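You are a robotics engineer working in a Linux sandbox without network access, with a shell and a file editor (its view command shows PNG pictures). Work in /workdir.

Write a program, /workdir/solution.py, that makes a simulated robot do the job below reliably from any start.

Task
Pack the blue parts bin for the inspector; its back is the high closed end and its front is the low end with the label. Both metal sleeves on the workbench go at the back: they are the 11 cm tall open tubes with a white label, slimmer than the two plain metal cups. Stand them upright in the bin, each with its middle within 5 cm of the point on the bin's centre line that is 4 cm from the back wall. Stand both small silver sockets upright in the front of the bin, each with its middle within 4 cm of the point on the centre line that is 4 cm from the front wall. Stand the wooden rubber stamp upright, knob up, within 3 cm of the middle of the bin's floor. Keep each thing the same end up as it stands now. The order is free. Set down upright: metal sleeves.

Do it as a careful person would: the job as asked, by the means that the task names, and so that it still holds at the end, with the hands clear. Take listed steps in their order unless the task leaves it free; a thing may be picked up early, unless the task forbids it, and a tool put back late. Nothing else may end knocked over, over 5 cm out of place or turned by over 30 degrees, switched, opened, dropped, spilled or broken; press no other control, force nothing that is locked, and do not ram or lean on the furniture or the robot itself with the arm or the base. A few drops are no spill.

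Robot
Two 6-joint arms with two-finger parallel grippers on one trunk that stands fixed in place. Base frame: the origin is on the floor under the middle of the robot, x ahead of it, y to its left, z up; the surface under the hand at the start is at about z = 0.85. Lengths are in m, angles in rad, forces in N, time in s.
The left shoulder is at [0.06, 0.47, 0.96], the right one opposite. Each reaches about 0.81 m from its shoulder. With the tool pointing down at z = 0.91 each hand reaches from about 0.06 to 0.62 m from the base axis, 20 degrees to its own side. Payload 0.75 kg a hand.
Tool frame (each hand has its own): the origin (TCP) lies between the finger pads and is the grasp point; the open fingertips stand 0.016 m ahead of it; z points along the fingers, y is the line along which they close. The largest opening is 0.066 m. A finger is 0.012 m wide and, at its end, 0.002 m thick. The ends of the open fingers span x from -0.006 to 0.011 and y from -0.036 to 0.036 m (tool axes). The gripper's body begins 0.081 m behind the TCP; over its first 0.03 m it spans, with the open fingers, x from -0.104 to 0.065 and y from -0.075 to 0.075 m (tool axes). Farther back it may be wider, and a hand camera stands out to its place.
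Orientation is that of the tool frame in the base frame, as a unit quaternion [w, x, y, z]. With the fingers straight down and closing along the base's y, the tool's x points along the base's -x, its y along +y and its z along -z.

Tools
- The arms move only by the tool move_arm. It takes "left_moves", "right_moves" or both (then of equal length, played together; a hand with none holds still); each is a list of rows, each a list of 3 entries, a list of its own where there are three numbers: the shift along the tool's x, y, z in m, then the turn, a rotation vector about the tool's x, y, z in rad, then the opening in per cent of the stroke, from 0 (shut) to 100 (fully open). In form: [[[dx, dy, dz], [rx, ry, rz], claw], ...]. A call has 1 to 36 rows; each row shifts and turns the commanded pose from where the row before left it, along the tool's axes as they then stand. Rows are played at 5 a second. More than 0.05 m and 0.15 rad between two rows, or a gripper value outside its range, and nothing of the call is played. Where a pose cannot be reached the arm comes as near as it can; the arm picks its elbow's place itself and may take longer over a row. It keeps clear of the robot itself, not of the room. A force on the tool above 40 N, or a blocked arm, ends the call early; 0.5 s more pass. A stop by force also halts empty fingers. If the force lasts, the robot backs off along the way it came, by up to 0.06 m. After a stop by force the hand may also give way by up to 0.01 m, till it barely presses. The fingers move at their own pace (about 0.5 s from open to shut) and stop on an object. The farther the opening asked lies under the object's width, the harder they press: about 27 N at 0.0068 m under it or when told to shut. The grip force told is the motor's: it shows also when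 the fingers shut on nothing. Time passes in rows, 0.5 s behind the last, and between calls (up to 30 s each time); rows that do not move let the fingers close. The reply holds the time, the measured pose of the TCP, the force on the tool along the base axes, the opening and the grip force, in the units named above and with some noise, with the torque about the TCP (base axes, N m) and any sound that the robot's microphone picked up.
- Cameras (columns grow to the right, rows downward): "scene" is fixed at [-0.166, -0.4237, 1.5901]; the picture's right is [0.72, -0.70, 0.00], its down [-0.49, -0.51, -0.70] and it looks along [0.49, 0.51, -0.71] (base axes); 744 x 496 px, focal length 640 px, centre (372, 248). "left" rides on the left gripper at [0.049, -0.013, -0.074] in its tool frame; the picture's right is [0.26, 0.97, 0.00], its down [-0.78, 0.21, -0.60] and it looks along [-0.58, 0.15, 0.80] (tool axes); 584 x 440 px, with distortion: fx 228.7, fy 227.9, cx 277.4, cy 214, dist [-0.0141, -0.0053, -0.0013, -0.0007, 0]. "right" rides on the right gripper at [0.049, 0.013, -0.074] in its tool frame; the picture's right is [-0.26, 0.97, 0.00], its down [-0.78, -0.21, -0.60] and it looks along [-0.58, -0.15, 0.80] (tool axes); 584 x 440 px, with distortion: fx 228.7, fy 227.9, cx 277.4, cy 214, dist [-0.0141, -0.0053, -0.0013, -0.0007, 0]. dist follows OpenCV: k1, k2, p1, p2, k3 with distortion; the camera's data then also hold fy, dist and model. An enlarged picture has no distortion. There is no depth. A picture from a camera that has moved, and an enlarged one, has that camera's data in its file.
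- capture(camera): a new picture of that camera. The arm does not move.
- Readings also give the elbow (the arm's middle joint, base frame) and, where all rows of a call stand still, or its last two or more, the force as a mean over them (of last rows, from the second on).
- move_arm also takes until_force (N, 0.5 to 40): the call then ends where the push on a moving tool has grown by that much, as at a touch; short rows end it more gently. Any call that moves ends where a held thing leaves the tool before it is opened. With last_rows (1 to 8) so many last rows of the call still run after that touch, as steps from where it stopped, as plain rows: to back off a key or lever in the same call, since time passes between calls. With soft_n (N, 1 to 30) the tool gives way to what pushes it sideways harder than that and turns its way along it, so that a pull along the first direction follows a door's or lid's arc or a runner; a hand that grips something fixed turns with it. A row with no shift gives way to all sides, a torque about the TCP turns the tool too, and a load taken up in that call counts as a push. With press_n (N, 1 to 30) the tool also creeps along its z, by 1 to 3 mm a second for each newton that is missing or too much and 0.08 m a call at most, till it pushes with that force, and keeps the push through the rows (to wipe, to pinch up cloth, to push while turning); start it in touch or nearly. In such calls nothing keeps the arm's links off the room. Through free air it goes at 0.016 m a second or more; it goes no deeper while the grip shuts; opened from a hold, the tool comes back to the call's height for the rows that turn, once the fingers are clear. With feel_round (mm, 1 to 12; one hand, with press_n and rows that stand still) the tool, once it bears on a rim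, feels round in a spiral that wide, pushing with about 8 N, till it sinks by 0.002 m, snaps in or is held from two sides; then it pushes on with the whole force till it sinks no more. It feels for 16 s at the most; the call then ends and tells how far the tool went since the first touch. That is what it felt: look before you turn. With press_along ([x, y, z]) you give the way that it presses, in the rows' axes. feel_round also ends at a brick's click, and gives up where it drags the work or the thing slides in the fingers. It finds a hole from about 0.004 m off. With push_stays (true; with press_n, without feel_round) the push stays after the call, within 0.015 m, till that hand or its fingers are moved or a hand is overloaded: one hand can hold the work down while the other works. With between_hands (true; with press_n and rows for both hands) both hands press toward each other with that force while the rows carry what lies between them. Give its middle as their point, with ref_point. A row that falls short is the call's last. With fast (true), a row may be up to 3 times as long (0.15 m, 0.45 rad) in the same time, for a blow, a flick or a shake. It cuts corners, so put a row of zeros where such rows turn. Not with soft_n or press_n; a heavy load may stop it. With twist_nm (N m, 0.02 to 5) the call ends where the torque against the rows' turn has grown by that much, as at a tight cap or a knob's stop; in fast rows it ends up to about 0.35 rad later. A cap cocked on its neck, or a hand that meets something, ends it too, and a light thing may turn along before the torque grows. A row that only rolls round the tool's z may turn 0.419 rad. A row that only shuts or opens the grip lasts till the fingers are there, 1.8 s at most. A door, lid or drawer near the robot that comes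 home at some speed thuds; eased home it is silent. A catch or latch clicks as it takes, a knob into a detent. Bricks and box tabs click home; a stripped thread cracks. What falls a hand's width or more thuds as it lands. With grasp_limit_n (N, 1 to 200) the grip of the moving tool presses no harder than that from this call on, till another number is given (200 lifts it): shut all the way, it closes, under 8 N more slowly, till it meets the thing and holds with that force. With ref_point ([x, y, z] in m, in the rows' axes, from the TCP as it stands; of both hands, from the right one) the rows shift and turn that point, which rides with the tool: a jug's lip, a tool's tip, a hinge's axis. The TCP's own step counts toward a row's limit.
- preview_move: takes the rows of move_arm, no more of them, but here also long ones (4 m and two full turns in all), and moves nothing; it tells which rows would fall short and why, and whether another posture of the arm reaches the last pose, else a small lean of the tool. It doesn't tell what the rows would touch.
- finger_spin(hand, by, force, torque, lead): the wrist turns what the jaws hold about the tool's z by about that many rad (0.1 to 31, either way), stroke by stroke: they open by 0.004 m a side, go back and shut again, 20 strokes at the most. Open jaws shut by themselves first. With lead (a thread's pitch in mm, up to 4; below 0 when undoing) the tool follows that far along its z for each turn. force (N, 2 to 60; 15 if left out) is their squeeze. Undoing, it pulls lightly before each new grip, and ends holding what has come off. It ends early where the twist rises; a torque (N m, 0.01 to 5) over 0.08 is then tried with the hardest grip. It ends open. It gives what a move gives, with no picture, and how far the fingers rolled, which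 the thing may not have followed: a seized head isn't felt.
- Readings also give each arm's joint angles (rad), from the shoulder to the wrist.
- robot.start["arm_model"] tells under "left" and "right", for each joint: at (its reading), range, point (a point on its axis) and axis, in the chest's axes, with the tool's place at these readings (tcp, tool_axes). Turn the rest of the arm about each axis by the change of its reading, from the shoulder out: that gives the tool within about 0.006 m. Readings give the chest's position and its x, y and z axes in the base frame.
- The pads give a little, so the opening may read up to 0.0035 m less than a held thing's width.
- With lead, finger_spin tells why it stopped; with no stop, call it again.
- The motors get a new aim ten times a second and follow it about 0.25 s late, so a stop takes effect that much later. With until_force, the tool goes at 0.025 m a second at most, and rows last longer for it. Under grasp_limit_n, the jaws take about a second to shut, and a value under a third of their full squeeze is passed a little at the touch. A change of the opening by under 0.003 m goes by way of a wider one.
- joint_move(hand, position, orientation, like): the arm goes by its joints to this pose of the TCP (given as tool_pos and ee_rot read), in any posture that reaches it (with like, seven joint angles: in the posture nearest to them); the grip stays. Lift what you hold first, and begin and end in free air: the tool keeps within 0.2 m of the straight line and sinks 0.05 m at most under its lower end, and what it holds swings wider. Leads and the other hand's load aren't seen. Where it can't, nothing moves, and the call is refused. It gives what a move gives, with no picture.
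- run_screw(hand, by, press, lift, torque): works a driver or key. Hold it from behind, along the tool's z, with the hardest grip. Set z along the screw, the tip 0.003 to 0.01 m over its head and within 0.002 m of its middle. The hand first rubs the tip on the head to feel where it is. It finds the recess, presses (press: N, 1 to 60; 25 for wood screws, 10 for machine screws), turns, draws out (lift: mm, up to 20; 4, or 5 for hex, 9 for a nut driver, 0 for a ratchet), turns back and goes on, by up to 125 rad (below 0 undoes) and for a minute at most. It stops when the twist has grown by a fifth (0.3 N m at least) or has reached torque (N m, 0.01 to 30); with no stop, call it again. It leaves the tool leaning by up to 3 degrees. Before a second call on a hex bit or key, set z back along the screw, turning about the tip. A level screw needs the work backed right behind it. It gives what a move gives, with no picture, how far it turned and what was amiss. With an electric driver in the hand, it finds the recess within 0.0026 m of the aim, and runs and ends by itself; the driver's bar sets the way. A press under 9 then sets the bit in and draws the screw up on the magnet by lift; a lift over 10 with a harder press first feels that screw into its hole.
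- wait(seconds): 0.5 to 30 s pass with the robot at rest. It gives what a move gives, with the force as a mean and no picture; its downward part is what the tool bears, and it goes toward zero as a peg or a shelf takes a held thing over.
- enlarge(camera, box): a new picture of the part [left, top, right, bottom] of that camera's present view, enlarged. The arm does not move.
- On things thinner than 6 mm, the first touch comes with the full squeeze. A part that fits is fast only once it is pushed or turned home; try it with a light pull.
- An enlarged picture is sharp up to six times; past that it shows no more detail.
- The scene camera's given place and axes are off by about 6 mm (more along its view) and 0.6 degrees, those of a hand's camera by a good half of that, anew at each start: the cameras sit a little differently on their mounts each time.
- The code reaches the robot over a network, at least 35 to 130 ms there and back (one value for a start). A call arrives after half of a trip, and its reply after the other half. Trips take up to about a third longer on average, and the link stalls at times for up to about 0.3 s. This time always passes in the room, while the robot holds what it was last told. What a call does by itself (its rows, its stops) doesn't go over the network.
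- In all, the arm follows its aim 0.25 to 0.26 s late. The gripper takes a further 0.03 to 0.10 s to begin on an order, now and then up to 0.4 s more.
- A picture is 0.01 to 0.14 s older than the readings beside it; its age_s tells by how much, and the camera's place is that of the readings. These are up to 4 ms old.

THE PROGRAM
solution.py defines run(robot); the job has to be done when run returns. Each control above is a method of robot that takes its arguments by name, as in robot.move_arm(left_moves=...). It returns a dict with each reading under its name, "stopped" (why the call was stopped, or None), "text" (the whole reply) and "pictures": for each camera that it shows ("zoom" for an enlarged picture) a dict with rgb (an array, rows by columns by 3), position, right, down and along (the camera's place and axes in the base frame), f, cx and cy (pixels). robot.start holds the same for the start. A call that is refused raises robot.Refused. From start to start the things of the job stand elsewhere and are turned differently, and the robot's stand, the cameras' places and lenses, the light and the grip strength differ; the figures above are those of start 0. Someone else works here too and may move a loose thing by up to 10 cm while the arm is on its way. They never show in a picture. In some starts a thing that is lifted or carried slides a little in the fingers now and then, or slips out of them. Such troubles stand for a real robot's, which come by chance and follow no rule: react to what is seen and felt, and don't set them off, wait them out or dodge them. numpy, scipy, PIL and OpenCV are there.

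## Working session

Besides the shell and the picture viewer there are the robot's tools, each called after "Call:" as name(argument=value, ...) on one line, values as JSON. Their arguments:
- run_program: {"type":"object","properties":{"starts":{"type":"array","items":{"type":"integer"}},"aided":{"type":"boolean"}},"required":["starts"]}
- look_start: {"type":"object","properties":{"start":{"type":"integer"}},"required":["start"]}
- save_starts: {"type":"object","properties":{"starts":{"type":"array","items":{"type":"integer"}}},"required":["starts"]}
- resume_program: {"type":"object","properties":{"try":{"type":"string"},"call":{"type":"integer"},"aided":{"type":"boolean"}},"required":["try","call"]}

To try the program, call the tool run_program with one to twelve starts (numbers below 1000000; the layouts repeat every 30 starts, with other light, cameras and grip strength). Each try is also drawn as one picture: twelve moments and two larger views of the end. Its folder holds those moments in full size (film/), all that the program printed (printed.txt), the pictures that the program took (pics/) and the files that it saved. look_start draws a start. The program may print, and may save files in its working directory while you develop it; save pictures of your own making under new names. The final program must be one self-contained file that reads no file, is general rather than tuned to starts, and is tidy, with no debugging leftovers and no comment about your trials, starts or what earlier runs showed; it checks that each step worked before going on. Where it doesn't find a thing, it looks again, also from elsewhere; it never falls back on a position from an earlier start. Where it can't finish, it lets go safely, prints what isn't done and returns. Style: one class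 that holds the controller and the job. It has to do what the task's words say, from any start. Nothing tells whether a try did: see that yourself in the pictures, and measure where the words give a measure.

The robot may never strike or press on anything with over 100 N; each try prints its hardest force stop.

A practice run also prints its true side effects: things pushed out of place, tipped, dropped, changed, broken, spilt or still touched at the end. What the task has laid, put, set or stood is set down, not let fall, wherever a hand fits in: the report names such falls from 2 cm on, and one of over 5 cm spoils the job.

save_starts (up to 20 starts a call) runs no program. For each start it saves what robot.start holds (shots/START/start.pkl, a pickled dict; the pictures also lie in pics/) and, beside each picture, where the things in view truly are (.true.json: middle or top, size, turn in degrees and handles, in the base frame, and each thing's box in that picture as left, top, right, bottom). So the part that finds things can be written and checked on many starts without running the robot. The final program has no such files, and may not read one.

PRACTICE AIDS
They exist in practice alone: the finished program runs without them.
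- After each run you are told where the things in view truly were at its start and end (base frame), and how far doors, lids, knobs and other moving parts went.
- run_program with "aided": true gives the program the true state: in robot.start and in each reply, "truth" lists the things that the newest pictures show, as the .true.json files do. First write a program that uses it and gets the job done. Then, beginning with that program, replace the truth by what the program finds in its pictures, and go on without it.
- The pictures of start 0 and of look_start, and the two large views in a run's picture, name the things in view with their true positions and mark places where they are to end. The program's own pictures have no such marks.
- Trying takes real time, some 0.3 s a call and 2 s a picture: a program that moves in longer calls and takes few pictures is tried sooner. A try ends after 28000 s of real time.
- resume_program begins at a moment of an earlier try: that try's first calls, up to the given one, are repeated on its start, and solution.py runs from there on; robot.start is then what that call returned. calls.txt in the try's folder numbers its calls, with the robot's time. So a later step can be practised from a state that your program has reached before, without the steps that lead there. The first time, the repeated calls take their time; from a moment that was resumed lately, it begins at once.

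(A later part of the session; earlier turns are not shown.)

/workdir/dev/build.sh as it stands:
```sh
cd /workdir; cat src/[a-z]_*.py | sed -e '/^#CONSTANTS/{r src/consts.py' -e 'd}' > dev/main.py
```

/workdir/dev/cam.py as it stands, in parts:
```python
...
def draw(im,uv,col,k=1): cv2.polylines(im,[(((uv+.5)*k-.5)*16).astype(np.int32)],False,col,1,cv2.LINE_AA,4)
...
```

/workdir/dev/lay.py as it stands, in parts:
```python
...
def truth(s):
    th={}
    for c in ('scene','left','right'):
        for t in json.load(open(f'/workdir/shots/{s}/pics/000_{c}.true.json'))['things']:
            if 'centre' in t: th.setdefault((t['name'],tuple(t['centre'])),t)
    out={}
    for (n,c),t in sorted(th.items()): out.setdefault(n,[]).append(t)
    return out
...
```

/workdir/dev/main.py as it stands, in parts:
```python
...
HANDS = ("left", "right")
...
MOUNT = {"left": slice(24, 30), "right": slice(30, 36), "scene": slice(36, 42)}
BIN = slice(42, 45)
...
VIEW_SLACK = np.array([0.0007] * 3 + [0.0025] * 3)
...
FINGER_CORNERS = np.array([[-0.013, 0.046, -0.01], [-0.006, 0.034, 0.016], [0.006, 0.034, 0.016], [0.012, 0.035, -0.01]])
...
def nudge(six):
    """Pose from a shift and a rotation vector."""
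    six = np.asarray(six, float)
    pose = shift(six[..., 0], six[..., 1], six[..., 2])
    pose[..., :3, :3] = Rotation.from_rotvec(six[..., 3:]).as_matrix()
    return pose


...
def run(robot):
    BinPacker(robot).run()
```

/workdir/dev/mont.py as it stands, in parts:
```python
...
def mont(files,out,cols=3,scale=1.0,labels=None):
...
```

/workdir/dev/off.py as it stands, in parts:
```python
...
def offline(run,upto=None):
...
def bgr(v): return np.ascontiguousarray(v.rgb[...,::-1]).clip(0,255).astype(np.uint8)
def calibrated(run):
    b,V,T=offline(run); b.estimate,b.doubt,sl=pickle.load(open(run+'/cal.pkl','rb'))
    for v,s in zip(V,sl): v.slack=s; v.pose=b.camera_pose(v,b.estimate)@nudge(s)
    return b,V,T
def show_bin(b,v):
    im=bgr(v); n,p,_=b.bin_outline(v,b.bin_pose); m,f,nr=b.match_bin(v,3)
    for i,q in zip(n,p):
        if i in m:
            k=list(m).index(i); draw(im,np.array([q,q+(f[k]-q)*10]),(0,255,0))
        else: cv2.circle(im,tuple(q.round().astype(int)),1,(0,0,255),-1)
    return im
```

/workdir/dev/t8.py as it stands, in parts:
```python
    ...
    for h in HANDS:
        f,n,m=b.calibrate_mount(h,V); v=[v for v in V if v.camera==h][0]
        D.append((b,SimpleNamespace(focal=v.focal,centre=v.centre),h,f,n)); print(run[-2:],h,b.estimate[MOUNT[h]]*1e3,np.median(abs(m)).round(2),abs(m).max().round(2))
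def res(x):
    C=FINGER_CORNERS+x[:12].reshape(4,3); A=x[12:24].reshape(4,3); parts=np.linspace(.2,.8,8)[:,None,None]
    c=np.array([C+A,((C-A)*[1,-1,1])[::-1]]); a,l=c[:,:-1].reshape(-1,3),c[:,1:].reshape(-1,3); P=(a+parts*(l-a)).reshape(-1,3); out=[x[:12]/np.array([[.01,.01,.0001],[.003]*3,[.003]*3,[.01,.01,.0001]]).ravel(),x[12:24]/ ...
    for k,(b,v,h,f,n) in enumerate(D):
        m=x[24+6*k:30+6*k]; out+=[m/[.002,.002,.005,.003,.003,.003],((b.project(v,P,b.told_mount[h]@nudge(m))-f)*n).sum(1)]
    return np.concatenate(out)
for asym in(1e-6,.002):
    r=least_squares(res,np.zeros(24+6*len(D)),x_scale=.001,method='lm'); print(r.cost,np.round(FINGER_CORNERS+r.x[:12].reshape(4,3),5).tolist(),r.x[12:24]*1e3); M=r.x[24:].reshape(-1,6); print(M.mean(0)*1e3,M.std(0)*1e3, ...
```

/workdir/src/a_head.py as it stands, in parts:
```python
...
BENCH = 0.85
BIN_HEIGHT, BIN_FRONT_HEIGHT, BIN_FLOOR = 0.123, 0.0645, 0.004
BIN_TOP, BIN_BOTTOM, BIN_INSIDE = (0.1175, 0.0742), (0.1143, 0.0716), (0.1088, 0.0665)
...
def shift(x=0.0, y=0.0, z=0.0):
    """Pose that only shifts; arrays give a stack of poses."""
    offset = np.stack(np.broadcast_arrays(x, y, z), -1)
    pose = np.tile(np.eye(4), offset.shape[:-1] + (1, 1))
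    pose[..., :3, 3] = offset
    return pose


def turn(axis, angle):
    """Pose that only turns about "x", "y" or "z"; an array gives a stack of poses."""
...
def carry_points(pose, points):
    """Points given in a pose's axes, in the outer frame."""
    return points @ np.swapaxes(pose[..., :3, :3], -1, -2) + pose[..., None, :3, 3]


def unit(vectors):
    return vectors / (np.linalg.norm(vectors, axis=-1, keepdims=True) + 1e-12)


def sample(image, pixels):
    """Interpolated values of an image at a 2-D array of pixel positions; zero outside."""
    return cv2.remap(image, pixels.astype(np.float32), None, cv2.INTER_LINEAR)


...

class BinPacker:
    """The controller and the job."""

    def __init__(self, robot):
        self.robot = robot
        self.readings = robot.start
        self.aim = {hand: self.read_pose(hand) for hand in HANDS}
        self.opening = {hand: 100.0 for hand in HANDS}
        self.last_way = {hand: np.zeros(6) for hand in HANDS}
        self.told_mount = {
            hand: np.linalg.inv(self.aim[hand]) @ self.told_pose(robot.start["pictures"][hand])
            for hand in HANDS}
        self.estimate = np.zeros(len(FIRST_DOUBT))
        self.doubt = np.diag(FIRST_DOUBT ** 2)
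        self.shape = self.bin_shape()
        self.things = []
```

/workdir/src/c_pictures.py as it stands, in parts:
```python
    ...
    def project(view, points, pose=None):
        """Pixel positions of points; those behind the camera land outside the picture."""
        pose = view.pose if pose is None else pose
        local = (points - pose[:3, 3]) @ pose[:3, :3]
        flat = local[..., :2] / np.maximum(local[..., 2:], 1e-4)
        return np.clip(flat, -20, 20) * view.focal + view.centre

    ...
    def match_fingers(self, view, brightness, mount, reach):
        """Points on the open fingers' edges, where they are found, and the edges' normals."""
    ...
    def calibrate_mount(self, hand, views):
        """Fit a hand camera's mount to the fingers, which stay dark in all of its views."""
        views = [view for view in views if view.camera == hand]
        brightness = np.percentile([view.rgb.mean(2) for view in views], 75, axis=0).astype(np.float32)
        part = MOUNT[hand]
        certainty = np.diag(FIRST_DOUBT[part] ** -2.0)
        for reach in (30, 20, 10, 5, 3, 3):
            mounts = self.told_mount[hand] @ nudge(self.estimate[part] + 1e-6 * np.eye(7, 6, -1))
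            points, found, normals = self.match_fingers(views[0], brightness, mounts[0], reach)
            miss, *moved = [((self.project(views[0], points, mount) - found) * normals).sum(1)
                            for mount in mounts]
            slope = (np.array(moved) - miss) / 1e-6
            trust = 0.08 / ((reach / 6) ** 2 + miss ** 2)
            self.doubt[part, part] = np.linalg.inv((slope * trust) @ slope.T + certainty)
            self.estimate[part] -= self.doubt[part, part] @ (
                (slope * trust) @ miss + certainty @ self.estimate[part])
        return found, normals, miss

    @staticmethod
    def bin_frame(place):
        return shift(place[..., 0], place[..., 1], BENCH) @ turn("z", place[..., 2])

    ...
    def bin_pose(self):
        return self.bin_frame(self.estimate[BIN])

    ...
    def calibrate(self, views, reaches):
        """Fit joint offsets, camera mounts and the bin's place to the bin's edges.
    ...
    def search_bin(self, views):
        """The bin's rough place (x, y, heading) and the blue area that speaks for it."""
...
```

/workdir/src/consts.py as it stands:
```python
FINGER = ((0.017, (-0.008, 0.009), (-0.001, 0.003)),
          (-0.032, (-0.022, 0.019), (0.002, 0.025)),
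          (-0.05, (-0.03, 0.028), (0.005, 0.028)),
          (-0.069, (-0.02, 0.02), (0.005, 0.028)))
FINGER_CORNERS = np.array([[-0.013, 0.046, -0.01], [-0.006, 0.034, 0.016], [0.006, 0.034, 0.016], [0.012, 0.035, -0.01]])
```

View /workdir/dev/a.jpg

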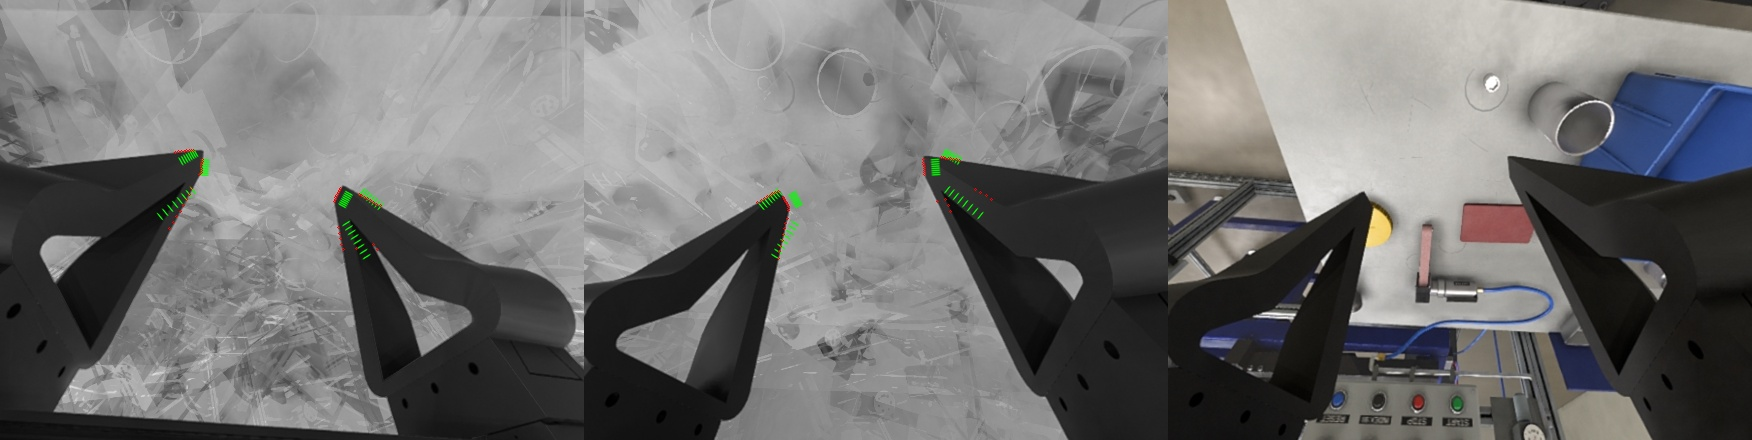

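```bash
cd /workdir && python - <<'E'
s=open('dev/t8.py').read()
s=s.replace("f,n,m=b.calibrate_mount(h,V); v=[v for v in V if v.camera==h][0]","W=[v for v in V if v.camera==h]; v=W[0]; f=np.percentile([view.rgb.mean(2) for view in W], 75, axis=0).astype(np.float32); n=None")
s=s.replace("; print(run[-2:],h,b.estimate[MOUNT[h]]*1e3,np.median(abs(m)).round(2),abs(m).max().round(2))","")
s=s[:s.index("for asym in")]+'''
D0=D; M=np.zeros((len(D),6)); FINGER_CORNERS[:]=[[-0.016, 0.054, -0.03], [-0.006, 0.034, 0.016], [0.006, 0.034, 0.016], [0.017, 0.033, -0.01]]
for reach,asym in((25,1e-6),(20,1e-6),(10,1e-6),(5,1e-6),(4,1e-6),(4,.002)):
    D=[(b,v,h,*b.match_fingers(v,br,b.told_mount[h]@nudge(m),reach)[1:]) for (b,v,h,br,_),m in zip(D0,M)]
    r=least_squares(res,np.r_[np.zeros(24),M.ravel()],x_scale=.001,loss='soft_l1',max_nfev=8); FINGER_CORNERS+=r.x[:12].reshape(4,3); print(r.cost,np.round(FINGER_CORNERS,5).tolist(),r.x[12:24]*1e3); M=r.x[24:].reshape(-1,6); print(M.mean(0)*1e3,M.std(0)*1e3, r.fun[24:].reshape(len(D),-1)[:,6:].std())
print(M*1e3); print(r.fun[24:].reshape(len(D),-1)[::2,6:].mean(0).reshape(8,6))
'''
open('dev/t8.py','w').write(s)
E
python dev/t8.py
```

```text
4479.513489772806 [[-0.02247, 0.04719, -0.02792], [-0.00676, 0.03268, 0.01233], [0.00847, 0.0327, 0.01717], [0.01722, 0.03852, -0.01012]] [-0. -0. -0. -0. -0.  0.  0. -0.  0.  0.  0.  0.]
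[-0.8 -0.3 -0.   0.  -0.1 -0.1] [2.8 1.4 2.9 0.2 0.4 0.2] 9.458625543281867
308.5825292722302 [[-0.01729, 0.03539, -0.02703], [-0.00382, 0.03321, 0.01222], [0.00657, 0.03382, 0.02264], [0.01437, 0.04652, -0.01012]] [-0. -0. -0. -0. -0. -0.  0.  0.  0.  0.  0.  0.]
[-0.7 -0.2  0.1  0.  -0.1 -0. ] [2.9 1.7 5.2 0.2 0.4 0.4] 0.7921057010235926
110.3210429996146 [[-0.01454, 0.03558, -0.02703], [0.00072, 0.03169, 0.01635], [0.00962, 0.0317, 0.01426], [0.01371, 0.04496, -0.01012]] [-0. -0.  0. -0. -0. -0.  0.  0.  0.  0.  0.  0.]
[-0.7  0.2  1.   0.  -0.3  0.2] [2.7 1.6 4.8 0.4 0.7 2.7] 0.36730271152059285
69.74492954295656 [[-0.0137, 0.03518, -0.02703], [0.00068, 0.03118, 0.0129], [0.01015, 0.0315, 0.01328], [0.01416, 0.04412, -0.01012]] [-0. -0.  0. -0. -0. -0.  0.  0.  0.  0.  0.  0.]
[-0.7  0.   0.9  0.1 -0.3  0.1] [2.6 1.6 4.7 0.5 0.6 2.8] 0.2403754345165304
67.95511393333292 [[-0.01268, 0.03465, -0.02703], [0.00117, 0.03082, 0.01149], [0.01065, 0.03108, 0.01214], [0.01444, 0.04311, -0.01012]] [-0. -0.  0. -0. -0. -0.  0.  0.  0.  0.  0.  0.]
[-0.7  0.1  1.   0.1 -0.2  0.2] [2.6 1.6 4.7 0.4 0.6 2.7] 0.23821632204581747
68.2384981562131 [[-0.01184, 0.03424, -0.02703], [0.00172, 0.03046, 0.0105], [0.01103, 0.03077, 0.01127], [0.01466, 0.0424, -0.01012]] [ 0.2  0.4 -0.   0.1  0.4 -0.2  0.1  0.4 -0.1  0.2 -0.1 -0. ]
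[-0.2  0.1  1.   0.1 -0.  -0.1] [2.6 1.6 4.6 0.4 0.6 2.8] 0.24083218102575157
[[ 4.2  1.2 -6.1  0.1  0.8 -3.9]
 [ 3.4 -2.2 -1.8  0.3  0.3 -1.8]
 [-3.7 -2.2 -3.   0.4 -0.3 -0.8]
 [ 2.1 -2.8  8.1  0.6  0.3 -0.5]
 [-0.9  0.4  5.7  0.1 -0.4 -3.1]
 [-3.5 -0.5  1.1 -0.2 -0.6 -0. ]
 [ 0.5  0.3  3.6 -0.   0.1  2.2]
 [ 1.7  0.3  2.   0.5 -0.   2.8]
 [ 3.6  3.5 -0.  -1.   0.6  0.8]
 [-3.  -1.1 -2.9  0.5 -0.7  5.8]
 [ 1.2  0.9 10.6  0.4  1.3 -6.1]
 [-2.3  0.7  0.4  0.1 -0.9  0.6]
 [ 3.7  0.9 -2.7  0.4  1.  -2.9]
 [-4.7  0.4 -7.6 -0.7 -0.5 -3.4]
 [ 1.9 -0.8 -2.6 -0.2  0.7  1. ]
 [ 0.9 -1.3 -3.7  0.3  0.3  1.3]
 [-1.2  0.2  2.9 -0.1  0.1 -1.6]
 [-1.5  0.6 -2.7 -0.3 -0.4  0.7]
 [-4.5 -0.8  4.2  0.1 -0.3 -0.4]
 [ 1.3  2.5  1.7  0.1  0.3  3.1]
 [-0.2  3.4  1.1 -1.  -0.5  4.2]
 [-1.5 -1.3  3.1  0.6 -0.7  2.6]
 [-2.2 -0.7  1.1  0.6 -0.3 -4.1]
 [-0.9  0.8 10.3 -0.1 -0.6  1.6]]
[[ 0.1  0.   0.2  0.2 -0.   0. ]
 [ 0.1  0.   0.1  0.  -0.1  0.1]
 [ 0.1 -0.   0.1  0.  -0.1  0.1]
 [-0.1  0.   0.1 -0.1  0.  -0.1]
 [ 0.1  0.   0.1  0.  -0.1 -0. ]
 [-0.1  0.  -0.1 -0.2  0.  -0.1]
 [-0.1  0.   0.1 -0.3  0.   0. ]
 [ 0.  -0.  -0.  -0.1 -0.   0. ]]
```

```bash
cd /workdir && python - <<'E'
s=open('dev/t8.py').read()
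s=s.replace("[[-0.016, 0.054, -0.03], [-0.006, 0.034, 0.016], [0.006, 0.034, 0.016], [0.017, 0.033, -0.01]]","[[-0.014, 0.035, -0.025], [-0.002, 0.033, 0.0162], [0.008, 0.033, 0.0162], [0.015, 0.05, -0.025]]")
s=s.replace("[.003]*3,[.003]*3,","[.003,.003,1e-5],[.003,.003,1e-5],").replace("print(M*1e3); ","print(M[::2].mean(0)*1e3,M[1::2].mean(0)*1e3);").replace(",(4,.002))",",(3,1e-6))")
open('dev/t8.py','w').write(s)
E
python dev/t8.py | tail -12
```

```text
[-0.7 -0.1  0.9  0.1 -0.2  0.3] [2.8 1.6 4.9 0.7 0.6 3. ] 0.24841322366653276
73.46359576275933 [[-0.01579, 0.03639, -0.025], [-0.00139, 0.03249, 0.0162], [0.00887, 0.03256, 0.0162], [0.01631, 0.05344, -0.02494]] [-0. -0.  0. -0. -0. -0.  0.  0.  0.  0.  0.  0.]
[-0.7 -0.1  0.9  0.1 -0.2  0.3] [2.8 1.6 4.9 0.7 0.6 2.9] 0.2465583584822939
[-1.   0.3  1.2  0.2 -0.1 -0.9] [-0.4 -0.4  0.6  0.  -0.4  1.5]
[[ 0.   0.1  0.3  0.  -0.   0. ]
 [-0.1  0.1  0.1  0.1 -0.1  0.1]
 [ 0.   0.   0.1 -0.  -0.1 -0. ]
 [-0.1  0.   0.1 -0.   0.  -0.1]
 [ 0.1  0.   0.1  0.1 -0.1 -0. ]
 [-0.1 -0.  -0.  -0.  -0.   0.1]
 [-0.   0.  -0.1 -0.1  0.   0. ]
 [ 0.1 -0.1 -0.2 -0.3 -0.   0.1]]
```

```bash
cd /workdir && python - <<'E'
s=open('src/consts.py').read()
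s='''FINGER = ((0.017, (-0.003, 0.01), (-0.001, 0.003)),
          (-0.025, (-0.017, 0.018), (0.002, 0.022)),
          (-0.05, (-0.03, 0.028), (0.005, 0.028)),
          (-0.069, (-0.02, 0.02), (0.005, 0.028)))
FINGER_CORNERS = np.array([[-0.0158, 0.0364, -0.025], [-0.0014, 0.0325, 0.0162],
                           [0.0089, 0.0326, 0.0162], [0.0163, 0.0535, -0.025]])
'''
open('src/consts.py','w').write(s)
s=open('src/c_pictures.py').read()
s=s.replace("        return found, normals, miss\n","")
open('src/c_pictures.py','w').write(s)
E
sh dev/build.sh
cat > dev/t2.py <<'E'
from off import *
dd=[]
for run in sorted(glob.glob('runs/007_*')):
  mm=[]
  for fing in (0,1):
    b,V,T=offline(run); t=time.time(); B=T['parts bin'][0]
    if fing:
        for h in HANDS: b.calibrate_mount(h,V)
        mm.append(b.estimate[24:36].copy())
    p,a=b.search_bin(V[:1]+V[3:9]+V[13:19]); t1=time.time()-t
    err=lambda p:np.r_[(p[:2]-B['centre'][:2])*1e3,(np.degrees(p[2])-B['yaw']-90+180)%360-180]
    b.estimate[BIN]=p; b.calibrate(V,(40,30,20,12,6,4,3,3))
    if not fing: mm.append(b.estimate[24:36].copy())
  d=[]
  for k,h in enumerate(HANDS): d+=list((b.told_mount[h]@nudge(mm[0][6*k:6*k+6])@np.linalg.inv(b.told_mount[h]@nudge(mm[1][6*k:6*k+6])))[:3,3]*1e3)
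  dd.append(d)
  print(run[-2:],err(b.estimate[BIN]),'tcp bin-vs-finger',np.array(d),' '.join('%d'%(100*v.matched/v.expected) if v.expected>10 else '-' for v in V),'slack',np.sqrt(np.mean([v.slack**2 for v in V],0))*[1e3,1e3,1e3,573,573,573])
  pickle.dump((b.estimate,b.doubt,[v.slack for v in V]),open(run+'/cal.pkl','wb'))
print(np.mean(dd,0),np.std(dd,0))
E
python dev/t2.py
```

```text
30 [3.8 3.2 0.2] tcp bin-vs-finger [ 1.2 -1.4 -0.9 -0.1 -0.6 -0.9] 75 - 70 65 62 73 57 83 86 90 70 52 57 91 61 87 84 84 92 70 89 slack [0.2 0.3 0.2 0.8 0.6 0.4]
33 [-3.   0.7  0.2] tcp bin-vs-finger [ 0.1  0.4 -1.1  0.6 -0.5  0.1] 73 - 54 76 60 72 74 82 84 71 66 - 82 62 73 76 85 91 94 77 98 slack [0.1 0.1 0.2 0.4 0.3 0.4]
34 [ 7.4 -1.4  0.3] tcp bin-vs-finger [ 1.2 -0.6 -1.8 -0.6  0.1 -0.3] 92 91 70 72 66 76 60 94 88 85 77 87 73 87 76 88 86 85 94 72 96 slack [0.2 0.2 0.2 0.4 0.4 0.2]
36 [ 3.1 -2.7 -0.1] tcp bin-vs-finger [ 1.5 -0.8 -0.7  0.4  1.2 -1.8] 78 - 56 90 72 90 80 81 80 79 59 100 58 76 86 90 74 76 82 71 76 slack [0.1 0.1 0.2 0.3 0.3 0.2]
37 [-2.1  1.1  0.2] tcp bin-vs-finger [-0.1 -0.6 -0.9  2.3  1.5 -2. ] 93 85 69 92 82 58 87 90 89 92 89 28 75 68 55 68 88 82 75 65 98 slack [0.2 0.2 0.2 0.4 0.4 0.4]
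41 [7.8 6.8 0.5] tcp bin-vs-finger [ 0.1 -0.1 -1.2  2.2  0.  -1.8] 65 - 43 72 93 66 84 67 70 86 92 55 49 89 82 55 80 81 73 50 69 slack [0.2 0.2 0.2 0.4 0.4 0.3]
47 [ 1.1 -0.4  0.2] tcp bin-vs-finger [ 1.8 -1.  -0.5  0.7  0.5 -1.3] 88 84 93 64 61 82 64 77 78 92 97 32 69 94 73 68 74 74 64 63 84 slack [0.1 0.2 0.3 0.4 0.3 0.3]
48 [-2.4  1.3  0.4] tcp bin-vs-finger [ 0.4  0.   0.5  0.8  0.  -1.6] 90 - 81 70 89 73 70 87 92 85 91 100 86 76 88 74 89 84 98 90 97 slack [0.2 0.1 0.1 0.3 0.4 0.3]
51 [-1.2 -1.7 -0.7] tcp bin-vs-finger [ 0.8 -0.3 -0.2  0.6  0.6 -1.1] 91 - 77 69 72 81 75 93 92 94 93 90 63 55 92 79 81 75 90 82 87 slack [0.2 0.1 0.2 0.3 0.3 0.2]
54 [-0.8  0.3  0.1] tcp bin-vs-finger [ 0.7  0.2 -1.  -0.   1.  -0.8] 89 - 70 73 77 77 69 82 78 77 69 75 81 80 90 92 70 87 93 68 95 slack [0.1 0.2 0.3 0.3 0.2 0.2]
56 [1.6 0.1 0.6] tcp bin-vs-finger [ 1.6 -0.3 -1.9  1.   0.4 -3. ] 92 - 100 92 95 96 98 97 97 98 94 81 90 90 84 95 69 72 88 89 89 slack [0.3 0.4 0.2 0.9 0.7 0.7]
59 [-3.1 -1.  -0.3] tcp bin-vs-finger [ 0.6  0.8 -0.2 -0.4 -0.1 -0.3] 94 64 58 68 82 95 62 74 83 69 93 89 78 76 80 66 86 88 92 92 97 slack [0.1 0.2 0.1 0.4 0.3 0.3]
[ 0.8 -0.3 -0.8  0.6  0.3 -1.2] [0.6 0.6 0.6 0.9 0.6 0.8]
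```

```bash
cd /workdir && cat >> src/consts.py <<'E'

# The things: radius and height. A thing's frame has its origin under its foot and z up.
SIZE = {"socket": (0.009, 0.028), "sleeve": (0.029, 0.11), "stamp": (0.015, 0.078),
        "cup": (0.036, 0.12), "housing": (0.055, 0.29)}
STAMP_BASE = (0.031, 0.016, 0.018)
KNOB_HEIGHT = 0.062
E
cat > src/d_things.py <<'E'

    # -------------------------------------------------------------- finding things

    @staticmethod
    def edge_field(view):
        """Per pixel, the doubled direction of the edge there, times how clear it is."""
        if not hasattr(view, "edges"):
            image = cv2.GaussianBlur(np.sqrt(view.rgb + 20), None, 0.8)
            dx, dy = cv2.Sobel(image, -1, 1, 0) / 8, cv2.Sobel(image, -1, 0, 1) / 8
            xx, yy, xy = [cv2.GaussianBlur(term.mean(2), None, 0.7)
                          for term in (dx * dx, dy * dy, dx * dy)]
            strength = xx + yy + 0.08 ** 2
            free = cv2.erode(view.free, np.ones((5, 5)), borderValue=0)
            view.edges = np.dstack([free * (yy - xx) / strength, free * -2 * xy / strength, free])
        return view.edges

    @staticmethod
    def outline(kind, eyes):
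        """Short pieces of a thing's outline as each eye sees it: middles and extents."""
        radius, height = SIZE[kind]
        angles = np.linspace(0, 2 * np.pi, 20, endpoint=False)[:, None]
        eyes, up = eyes[:, None], np.array([0, 0, 1.0])

        def circle(z, r, first, second):
            return (z * up + r * (np.cos(angles) * first + np.sin(angles) * second),
                    r * angles[1] * (np.cos(angles) * second - np.sin(angles) * first))

        if kind == "stamp":
            sight = unit(eyes - KNOB_HEIGHT * up)
            level = unit(np.cross(sight, up))
            pieces = [circle(KNOB_HEIGHT, radius, level, np.cross(sight, level))]
            corners = np.array([[1, 1, 1], [-1, 1, 1], [-1, -1, 1], [1, -1, 1]]) * STAMP_BASE
            for first, last in zip(corners, np.roll(corners, -1, 0)):
                near = (eyes - first) @ np.cross(last - first, up) > 0
                pieces.append((np.linspace(first, last, 11)[1::2] - near[..., None] * first * up,
                               (last - first) / 5))
        else:
            pieces = []
            for z, outward in ((0, -1), (height, 1)):
                points, extents = circle(z, radius - 0.0008, *np.eye(3)[:2])
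                near = ((eyes - points) * points)[..., :2].sum(-1, keepdims=True) > 0
                end_on = outward * (eyes[..., 2:] - z) > 0
                pieces.append((points, extents * np.where(end_on, 1, 0.4 * near)))
            distance = np.linalg.norm(eyes[..., :2], axis=-1, keepdims=True)
            toward, part = unit(eyes * [1, 1, 0]), np.minimum(radius / distance, 1)
            for side in (-1, 1):
                foot = radius * (part * toward + side * np.sqrt(1 - part ** 2) * np.cross(up, toward))
                pieces.append((foot + np.linspace(0, height * up, 11)[1::2],
                               0.6 * height / 5 * up * (part < 1)))
        pieces = [np.broadcast_arrays(points, extents, eyes)[:2] for points, extents in pieces]
        return [np.concatenate(column, 1) for column in zip(*pieces)]

    def hidden_by_bin(self, view, points):
        """Whether a wall of the bin stands between the camera and these points."""
        to_bin = np.linalg.inv(self.bin_pose)
        eye = (to_bin @ view.pose)[:3, 3]
        rays = carry_points(to_bin, points) - eye
        hidden = np.zeros(len(points), bool)
        for axis, side in product((0, 1), (-1, 1)):
            part = (side * BIN_TOP[axis] - eye[axis]) / (rays[:, axis] + 1e-9)
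            hit = eye + part[:, None] * rays
            wall = BIN_FRONT_HEIGHT if (axis, side) == (0, -1) else BIN_HEIGHT
            hidden |= (part > 0) & (part < 1) & (abs(hit[:, 1 - axis]) < BIN_TOP[1 - axis]) & (hit[:, 2] < wall)
        return hidden

    def likeness(self, views, kind, poses):
        """For each pose, how well the views show such a thing there: 0 is not at all, 1 fully."""
        total, weight = np.zeros(len(poses)), np.zeros(len(poses))
        marks = poses[:, :3, 3] + poses[:, :3, 2] * (KNOB_HEIGHT if kind == "stamp" else SIZE[kind][1])
        for view in views:
            pixels = self.project(view, marks)
            limit = np.subtract(view.free.shape[::-1], 1)
            shown = np.flatnonzero(((pixels > 0) & (pixels < limit)).all(1))
            shown = shown[~self.hidden_by_bin(view, marks[shown])]
            for batch in np.array_split(shown, len(shown) // 4000 + 1) if len(shown) else ():
                local = np.linalg.inv(view.pose) @ poses[batch]
                eyes = -(local[:, None, :3, 3] @ local[:, :3, :3])[:, 0]
                points, extents = self.outline(kind, eyes)
                points, extents = carry_points(local, points), extents @ local[:, :3, :3].mT
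                depth = np.maximum(points[..., 2:], 0.01)
                flat = points[..., :2] / depth
                dx, dy = np.moveaxis((extents[..., :2] - flat * extents[..., 2:]) / depth * view.focal, -1, 0)
                length = np.hypot(dx, dy) + 1e-9
                edge = sample(self.edge_field(view), flat * view.focal + view.centre)
                fit = (((dx * dx - dy * dy) * edge[..., 0] + 2 * dx * dy * edge[..., 1]) / length).sum(1)
                if kind == "stamp":
                    fit *= is_wood(sample(view.rgb, pixels[batch, None])[:, 0])
                total[batch] += fit
                weight[batch] += (length * edge[..., 2]).sum(1)
        return total / (weight + 800 * SIZE[kind][0] * np.sqrt(len(views)))
E
python - <<'E'
s=open('/workdir/src/a_head.py').read()
s=s.replace('''class BinPacker:''','''def is_wood(rgb):
    red, green, blue = np.moveaxis(rgb + 5.0, -1, 0)
    return (red > 1.13 * green) & (red < 1.9 * green) & (green > 1.2 * blue)


class BinPacker:''')
open('/workdir/src/a_head.py','w').write(s)
E
sh dev/build.sh
cat > dev/t10.py <<'E'
from off import *
NAME={'socket':'socket','sleeve':'metal sleeve','stamp':'rubber stamp','cup':'filter bowl','housing':'filter housing'}
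ims=[]
for run in sorted(glob.glob('runs/007_*'))[:int(sys.argv[1])]:
    b,V,T=calibrated(run); B=T['parts bin'][0]; G=b.bin_pose@np.linalg.inv(b.bin_frame(np.r_[B['centre'][:2],np.radians(B['yaw']+90)]))
    for kind,st in(('socket',.003),('sleeve',.005),('stamp',.005),('cup',.005),('housing',.006)):
        t=time.time(); X,Y=np.meshgrid(np.arange(.15,.75,st),np.arange(-.6,.6,st)); P=shift(X.ravel(),Y.ravel(),BENCH)@turn('z',np.pi/2)
        S=b.likeness(V,kind,P); S0=S.copy(); tr=carry_points(G,np.array([x['centre'] for x in T[NAME[kind]]]))[:,:2]; o=[]
        for k in range(4):
            i=S.argmax(); o.append('%.2f(%s)'%(S[i],'%.0f'%(1e3*np.linalg.norm(tr-P[i,:2,3],axis=1).min()))); S[np.linalg.norm(P[:,:2,3]-P[i,:2,3],axis=1)<SIZE[kind][0]*2]=-1
        print(run[-2:],kind,*o,'t %.1f'%(time.time()-t),flush=True)
        ims.append(cv2.resize(cv2.applyColorMap((S0.reshape(X.shape)*400).clip(0,255).astype(np.uint8),cv2.COLORMAP_TURBO),(200,400)))
mont(ims,'dev/a.jpg',10)
E
python dev/t10.py 2
```

```text
30 socket 0.68(2) 0.34(2) 0.28(207) 0.25(100) t 5.5
30 sleeve 0.73(2) 0.65(2) 0.44(326) 0.38(395) t 2.0
30 stamp 0.56(2) 0.17(30) 0.09(679) 0.07(708) t 1.6
30 cup 0.56(2) 0.46(2) 0.26(650) 0.20(326) t 2.0
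30 housing 0.45(2) 0.21(122) 0.19(453) 0.19(597) t 1.1
33 socket 0.66(2) 0.61(1) 0.23(94) 0.22(70) t 5.4
33 sleeve 0.68(2) 0.66(1) 0.43(400) 0.37(471) t 2.0
33 stamp 0.57(2) 0.14(28) 0.09(435) 0.08(629) t 1.6
33 cup 0.53(1) 0.45(116) 0.25(199) 0.24(683) t 1.9
33 housing 0.40(3) 0.23(466) 0.20(118) 0.18(371) t 0.9
```

View /workdir/dev/a.jpg

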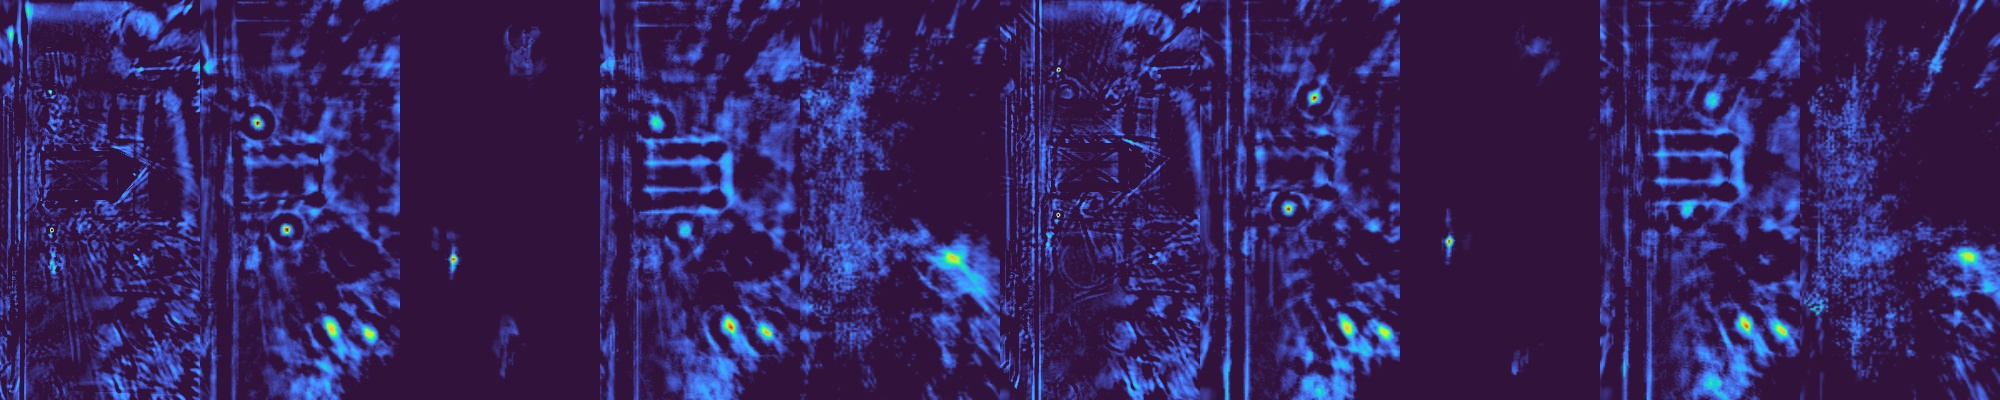

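```bash
cd /workdir && cat >> src/d_things.py <<'E'

    def refine(self, views, kind, pose, freedoms, rounds=5):
        """The likeliest pose nearby and its likeness; each freedom is a first step to try."""
        trials = np.array(list(product((0, -1, 1), repeat=len(freedoms)))) @ np.asarray(freedoms)
        for size in np.repeat(0.5 ** np.arange(rounds), 2):
            poses = pose @ nudge(size * trials)
            likeness = self.likeness(views, kind, poses)
            pose = poses[likeness.argmax()]
        return pose, likeness.max()
E
sh dev/build.sh
cat > dev/t10.py <<'E'
from off import *
NAME={'socket':'socket','sleeve':'metal sleeve','stamp':'rubber stamp','cup':'filter bowl','housing':'filter housing'}
def one(run):
    b,V,T=calibrated(run); B=T['parts bin'][0]; G=b.bin_pose@np.linalg.inv(b.bin_frame(np.r_[B['centre'][:2],np.radians(B['yaw']+90)])); out=run[-2:]
    for kind,st in(('socket',.003),('sleeve',.006),('stamp',.006),('cup',.008),('housing',.008)):
        t=time.time(); X,Y=np.meshgrid(np.arange(.15,.75,st),np.arange(-.6,.6,st)); P=shift(X.ravel(),Y.ravel(),BENCH)@turn('z',np.pi/2)
        S=b.likeness(V,kind,P); S0=S.copy(); tr=carry_points(G,np.array(list({tuple(x['centre']) for v in V for x in v.truth.get(NAME[kind],[])}|{tuple(x['centre']) for x in T[NAME[kind]]})))[:,:2]; o=[]
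        for k in range(8):
            i=S.argmax(); p,s=b.refine(V,kind,P[i],np.eye(6)[:2]*st/2,3); o.append('%.2f(%s)'%(s,'%.1f'%(1e3*np.linalg.norm(tr-p[:2,3],axis=1).min()))); S[np.linalg.norm(P[:,:2,3]-P[i,:2,3],axis=1)<SIZE[kind][0]*2]=-1
        out+=' | %s%d '%(kind,len(tr))+' '.join(sorted(o)[::-1][:2 if kind in('stamp','housing') else 3])
    return out
from multiprocessing import Pool
for o in Pool(2).imap(one,sorted(glob.glob('runs/007_*'))): print(o)
E
time python dev/t10.py
```

```text
30 | socket2 0.73(0.0) 0.37(1.0) 0.28(207.1) | sleeve2 0.75(0.7) 0.68(1.1) 0.44(327.5) | stamp1 0.60(1.4) 0.21(26.9) | cup2 0.56(2.2) 0.47(6.1) 0.26(653.1) | housing1 0.47(0.9) 0.21(123.0)
33 | socket2 0.71(1.2) 0.64(0.1) 0.25(94.9) | sleeve2 0.69(1.0) 0.68(0.3) 0.45(396.9) | stamp1 0.60(0.7) 0.21(17.3) | cup1 0.56(3.0) 0.45(115.2) 0.25(682.0) | housing1 0.48(3.2) 0.29(482.4)
34 | socket2 0.73(0.5) 0.56(2.2) 0.23(610.9) | sleeve2 0.73(0.1) 0.70(0.9) 0.43(346.5) | stamp1 0.62(1.6) 0.10(213.5) | cup2 0.56(1.2) 0.43(4.2) 0.26(695.3) | housing1 0.60(2.0) 0.28(109.6)
36 | socket2 0.73(1.3) 0.62(0.6) 0.26(140.2) | sleeve2 0.71(0.6) 0.70(0.5) 0.40(376.3) | stamp1 0.59(1.2) 0.19(20.5) | cup2 0.53(4.4) 0.39(7.6) 0.28(373.4) | housing1 0.47(7.6) 0.23(492.3)
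37 | socket2 0.76(0.7) 0.62(1.0) 0.30(498.8) | sleeve2 0.73(0.2) 0.66(0.9) 0.48(347.0) | stamp1 0.58(0.9) 0.16(21.5) | cup2 0.57(2.7) 0.46(5.3) 0.29(1025.2) | housing1 0.54(3.7) 0.22(677.1)
41 | socket2 0.72(1.5) 0.58(0.9) 0.22(454.4) | sleeve2 0.74(3.0) 0.56(1.9) 0.47(275.1) | stamp1 0.61(1.5) 0.17(22.9) | cup2 0.61(2.1) 0.45(3.4) 0.28(275.2) | housing1 0.55(0.7) 0.28(119.5)
47 | socket2 0.74(2.2) 0.69(2.7) 0.26(115.9) | sleeve2 0.72(2.1) 0.61(2.4) 0.41(239.2) | stamp1 0.57(2.4) 0.18(718.3) | cup1 0.51(6.7) 0.41(118.7) 0.27(464.8) | housing1 0.55(5.5) 0.20(471.0)
48 | socket2 0.78(0.6) 0.67(2.6) 0.23(94.7) | sleeve2 0.70(2.6) 0.63(1.0) 0.45(358.5) | stamp1 0.58(0.5) 0.15(718.9) | cup1 0.54(2.4) 0.42(114.7) 0.25(1028.9) | housing1 0.50(4.6) 0.31(467.8)
51 | socket2 0.76(0.4) 0.69(0.8) 0.27(498.2) | sleeve2 0.71(0.8) 0.66(2.3) 0.45(344.1) | stamp1 0.65(2.1) 0.13(25.0) | cup2 0.60(1.2) 0.47(2.1) 0.30(756.4) | housing1 0.56(4.3) 0.23(366.0)
54 | socket2 0.61(1.5) 0.51(1.5) 0.24(482.1) | sleeve2 0.73(0.3) 0.70(1.7) 0.42(380.5) | stamp1 0.59(1.7) 0.23(24.6) | cup2 0.55(1.6) 0.45(6.5) 0.28(691.9) | housing1 0.52(1.7) 0.26(366.5)
56 | socket2 0.73(1.0) 0.27(1.6) 0.23(626.3) | sleeve2 0.78(1.2) 0.69(0.8) 0.38(354.5) | stamp1 0.56(1.7) 0.16(730.3) | cup2 0.53(5.8) 0.34(6.9) 0.34(351.3) | housing1 0.44(1.0) 0.24(483.1)
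59 | socket2 0.73(2.2) 0.72(1.5) 0.29(470.7) | sleeve2 0.71(2.4) 0.68(0.4) 0.41(367.3) | stamp1 0.53(1.7) 0.13(29.8) | cup2 0.53(2.8) 0.42(8.3) 0.27(1067.0) | housing1 0.44(7.1) 0.24(339.4)
real	1m8.158s
user	2m13.255s
sys	0m0.597s
```

```bash
cd /workdir && cat >> dev/off.py <<'E'
NAME={'socket':'socket','sleeve':'metal sleeve','stamp':'rubber stamp','cup':'filter bowl','housing':'filter housing'}
def show_thing(b,v,kind,pose,im=None,k=1,col=(0,255,0)):
    if im is None: im=cv2.resize(bgr(v),None,fx=k,fy=k,interpolation=cv2.INTER_CUBIC)
    P,E=b.outline(kind,(np.linalg.inv(pose)@v.pose)[None,:3,3])
    for p,e in zip(P[0],E[0]):
        if e.any(): draw(im,b.project(v,carry_points(pose,np.array([p-e/4,p+e/4]))),col,k)
    return im
E
cat > dev/t9.py <<'E'
from off import *
ims=[]
for s in (30,56):
    b,V,T=calibrated('runs/007_start%d'%s)
    for i,v in enumerate(V): 
        if abs(v.slack/VIEW_SLACK).max()>1: print(s,i,v.slack*1e3,v.expected,v.matched)
    c=min([t['centre'] for t in T['socket']],key=lambda c:c[1]); p,l=b.refine(V,'socket',shift(c[0],c[1],BENCH),np.eye(6)[:2]*.004)
    print(c,[(i,round(b.likeness([v],'socket',p[None])[0],2)) for i,v in enumerate(V) if b.likeness([v],'socket',p[None])[0]])
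    ims+=[show_thing(b,V[i],'socket',p,show_bin(b,V[i])) for i in (11,12,20)]
mont(ims,'dev/a.jpg',3)
E
python dev/t9.py
```

```text
Traceback (most recent call last):
  File "/workdir/dev/t9.py", line 6, in <module>
    if abs(v.slack/VIEW_SLACK).max()>1: print(s,i,v.slack*1e3,v.expected,v.matched)
                                                              ^^^^^^^^^^
AttributeError: 'types.SimpleNamespace' object has no attribute 'expected'
```

View /workdir/dev/a.jpg

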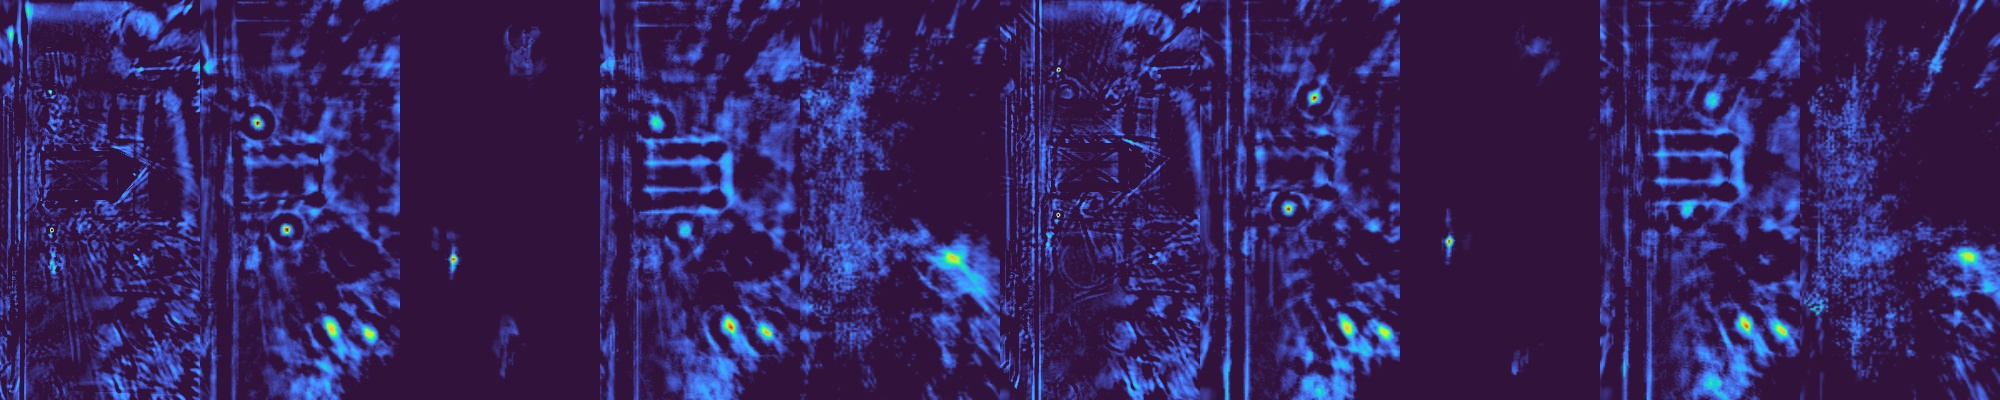

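```bash
cd /workdir && sed -i 's/,v.expected,v.matched)/)/' dev/t9.py && python dev/t9.py
```

```text
30 5 [-0.3 -0.6  0.1  2.6 -1.6 -1.3]
30 20 [ 0.4  0.5 -0.  -2.7  2.   0.1]
[0.294, -0.328, 0.864] [(0, np.float64(0.0)), (6, np.float64(-0.14)), (7, np.float64(-0.06)), (8, np.float64(-0.05)), (11, np.float64(0.73)), (12, np.float64(0.62)), (16, np.float64(0.66)), (20, np.float64(0.52))]
56 9 [-0.1  0.9 -0.3 -5.1 -1.3 -2. ]
56 19 [-0.6 -0.8 -0.3  2.  -1.5  0.8]
[0.32, -0.42, 0.864] [(0, np.float64(-0.01)), (3, np.float64(0.29)), (4, np.float64(-0.09)), (6, np.float64(-0.18)), (11, np.float64(0.54)), (12, np.float64(-0.08)), (13, np.float64(0.13)), (14, np.float64(0.04)), (18, np.float64(0.62)), (20, np.float64(0.71))]
```

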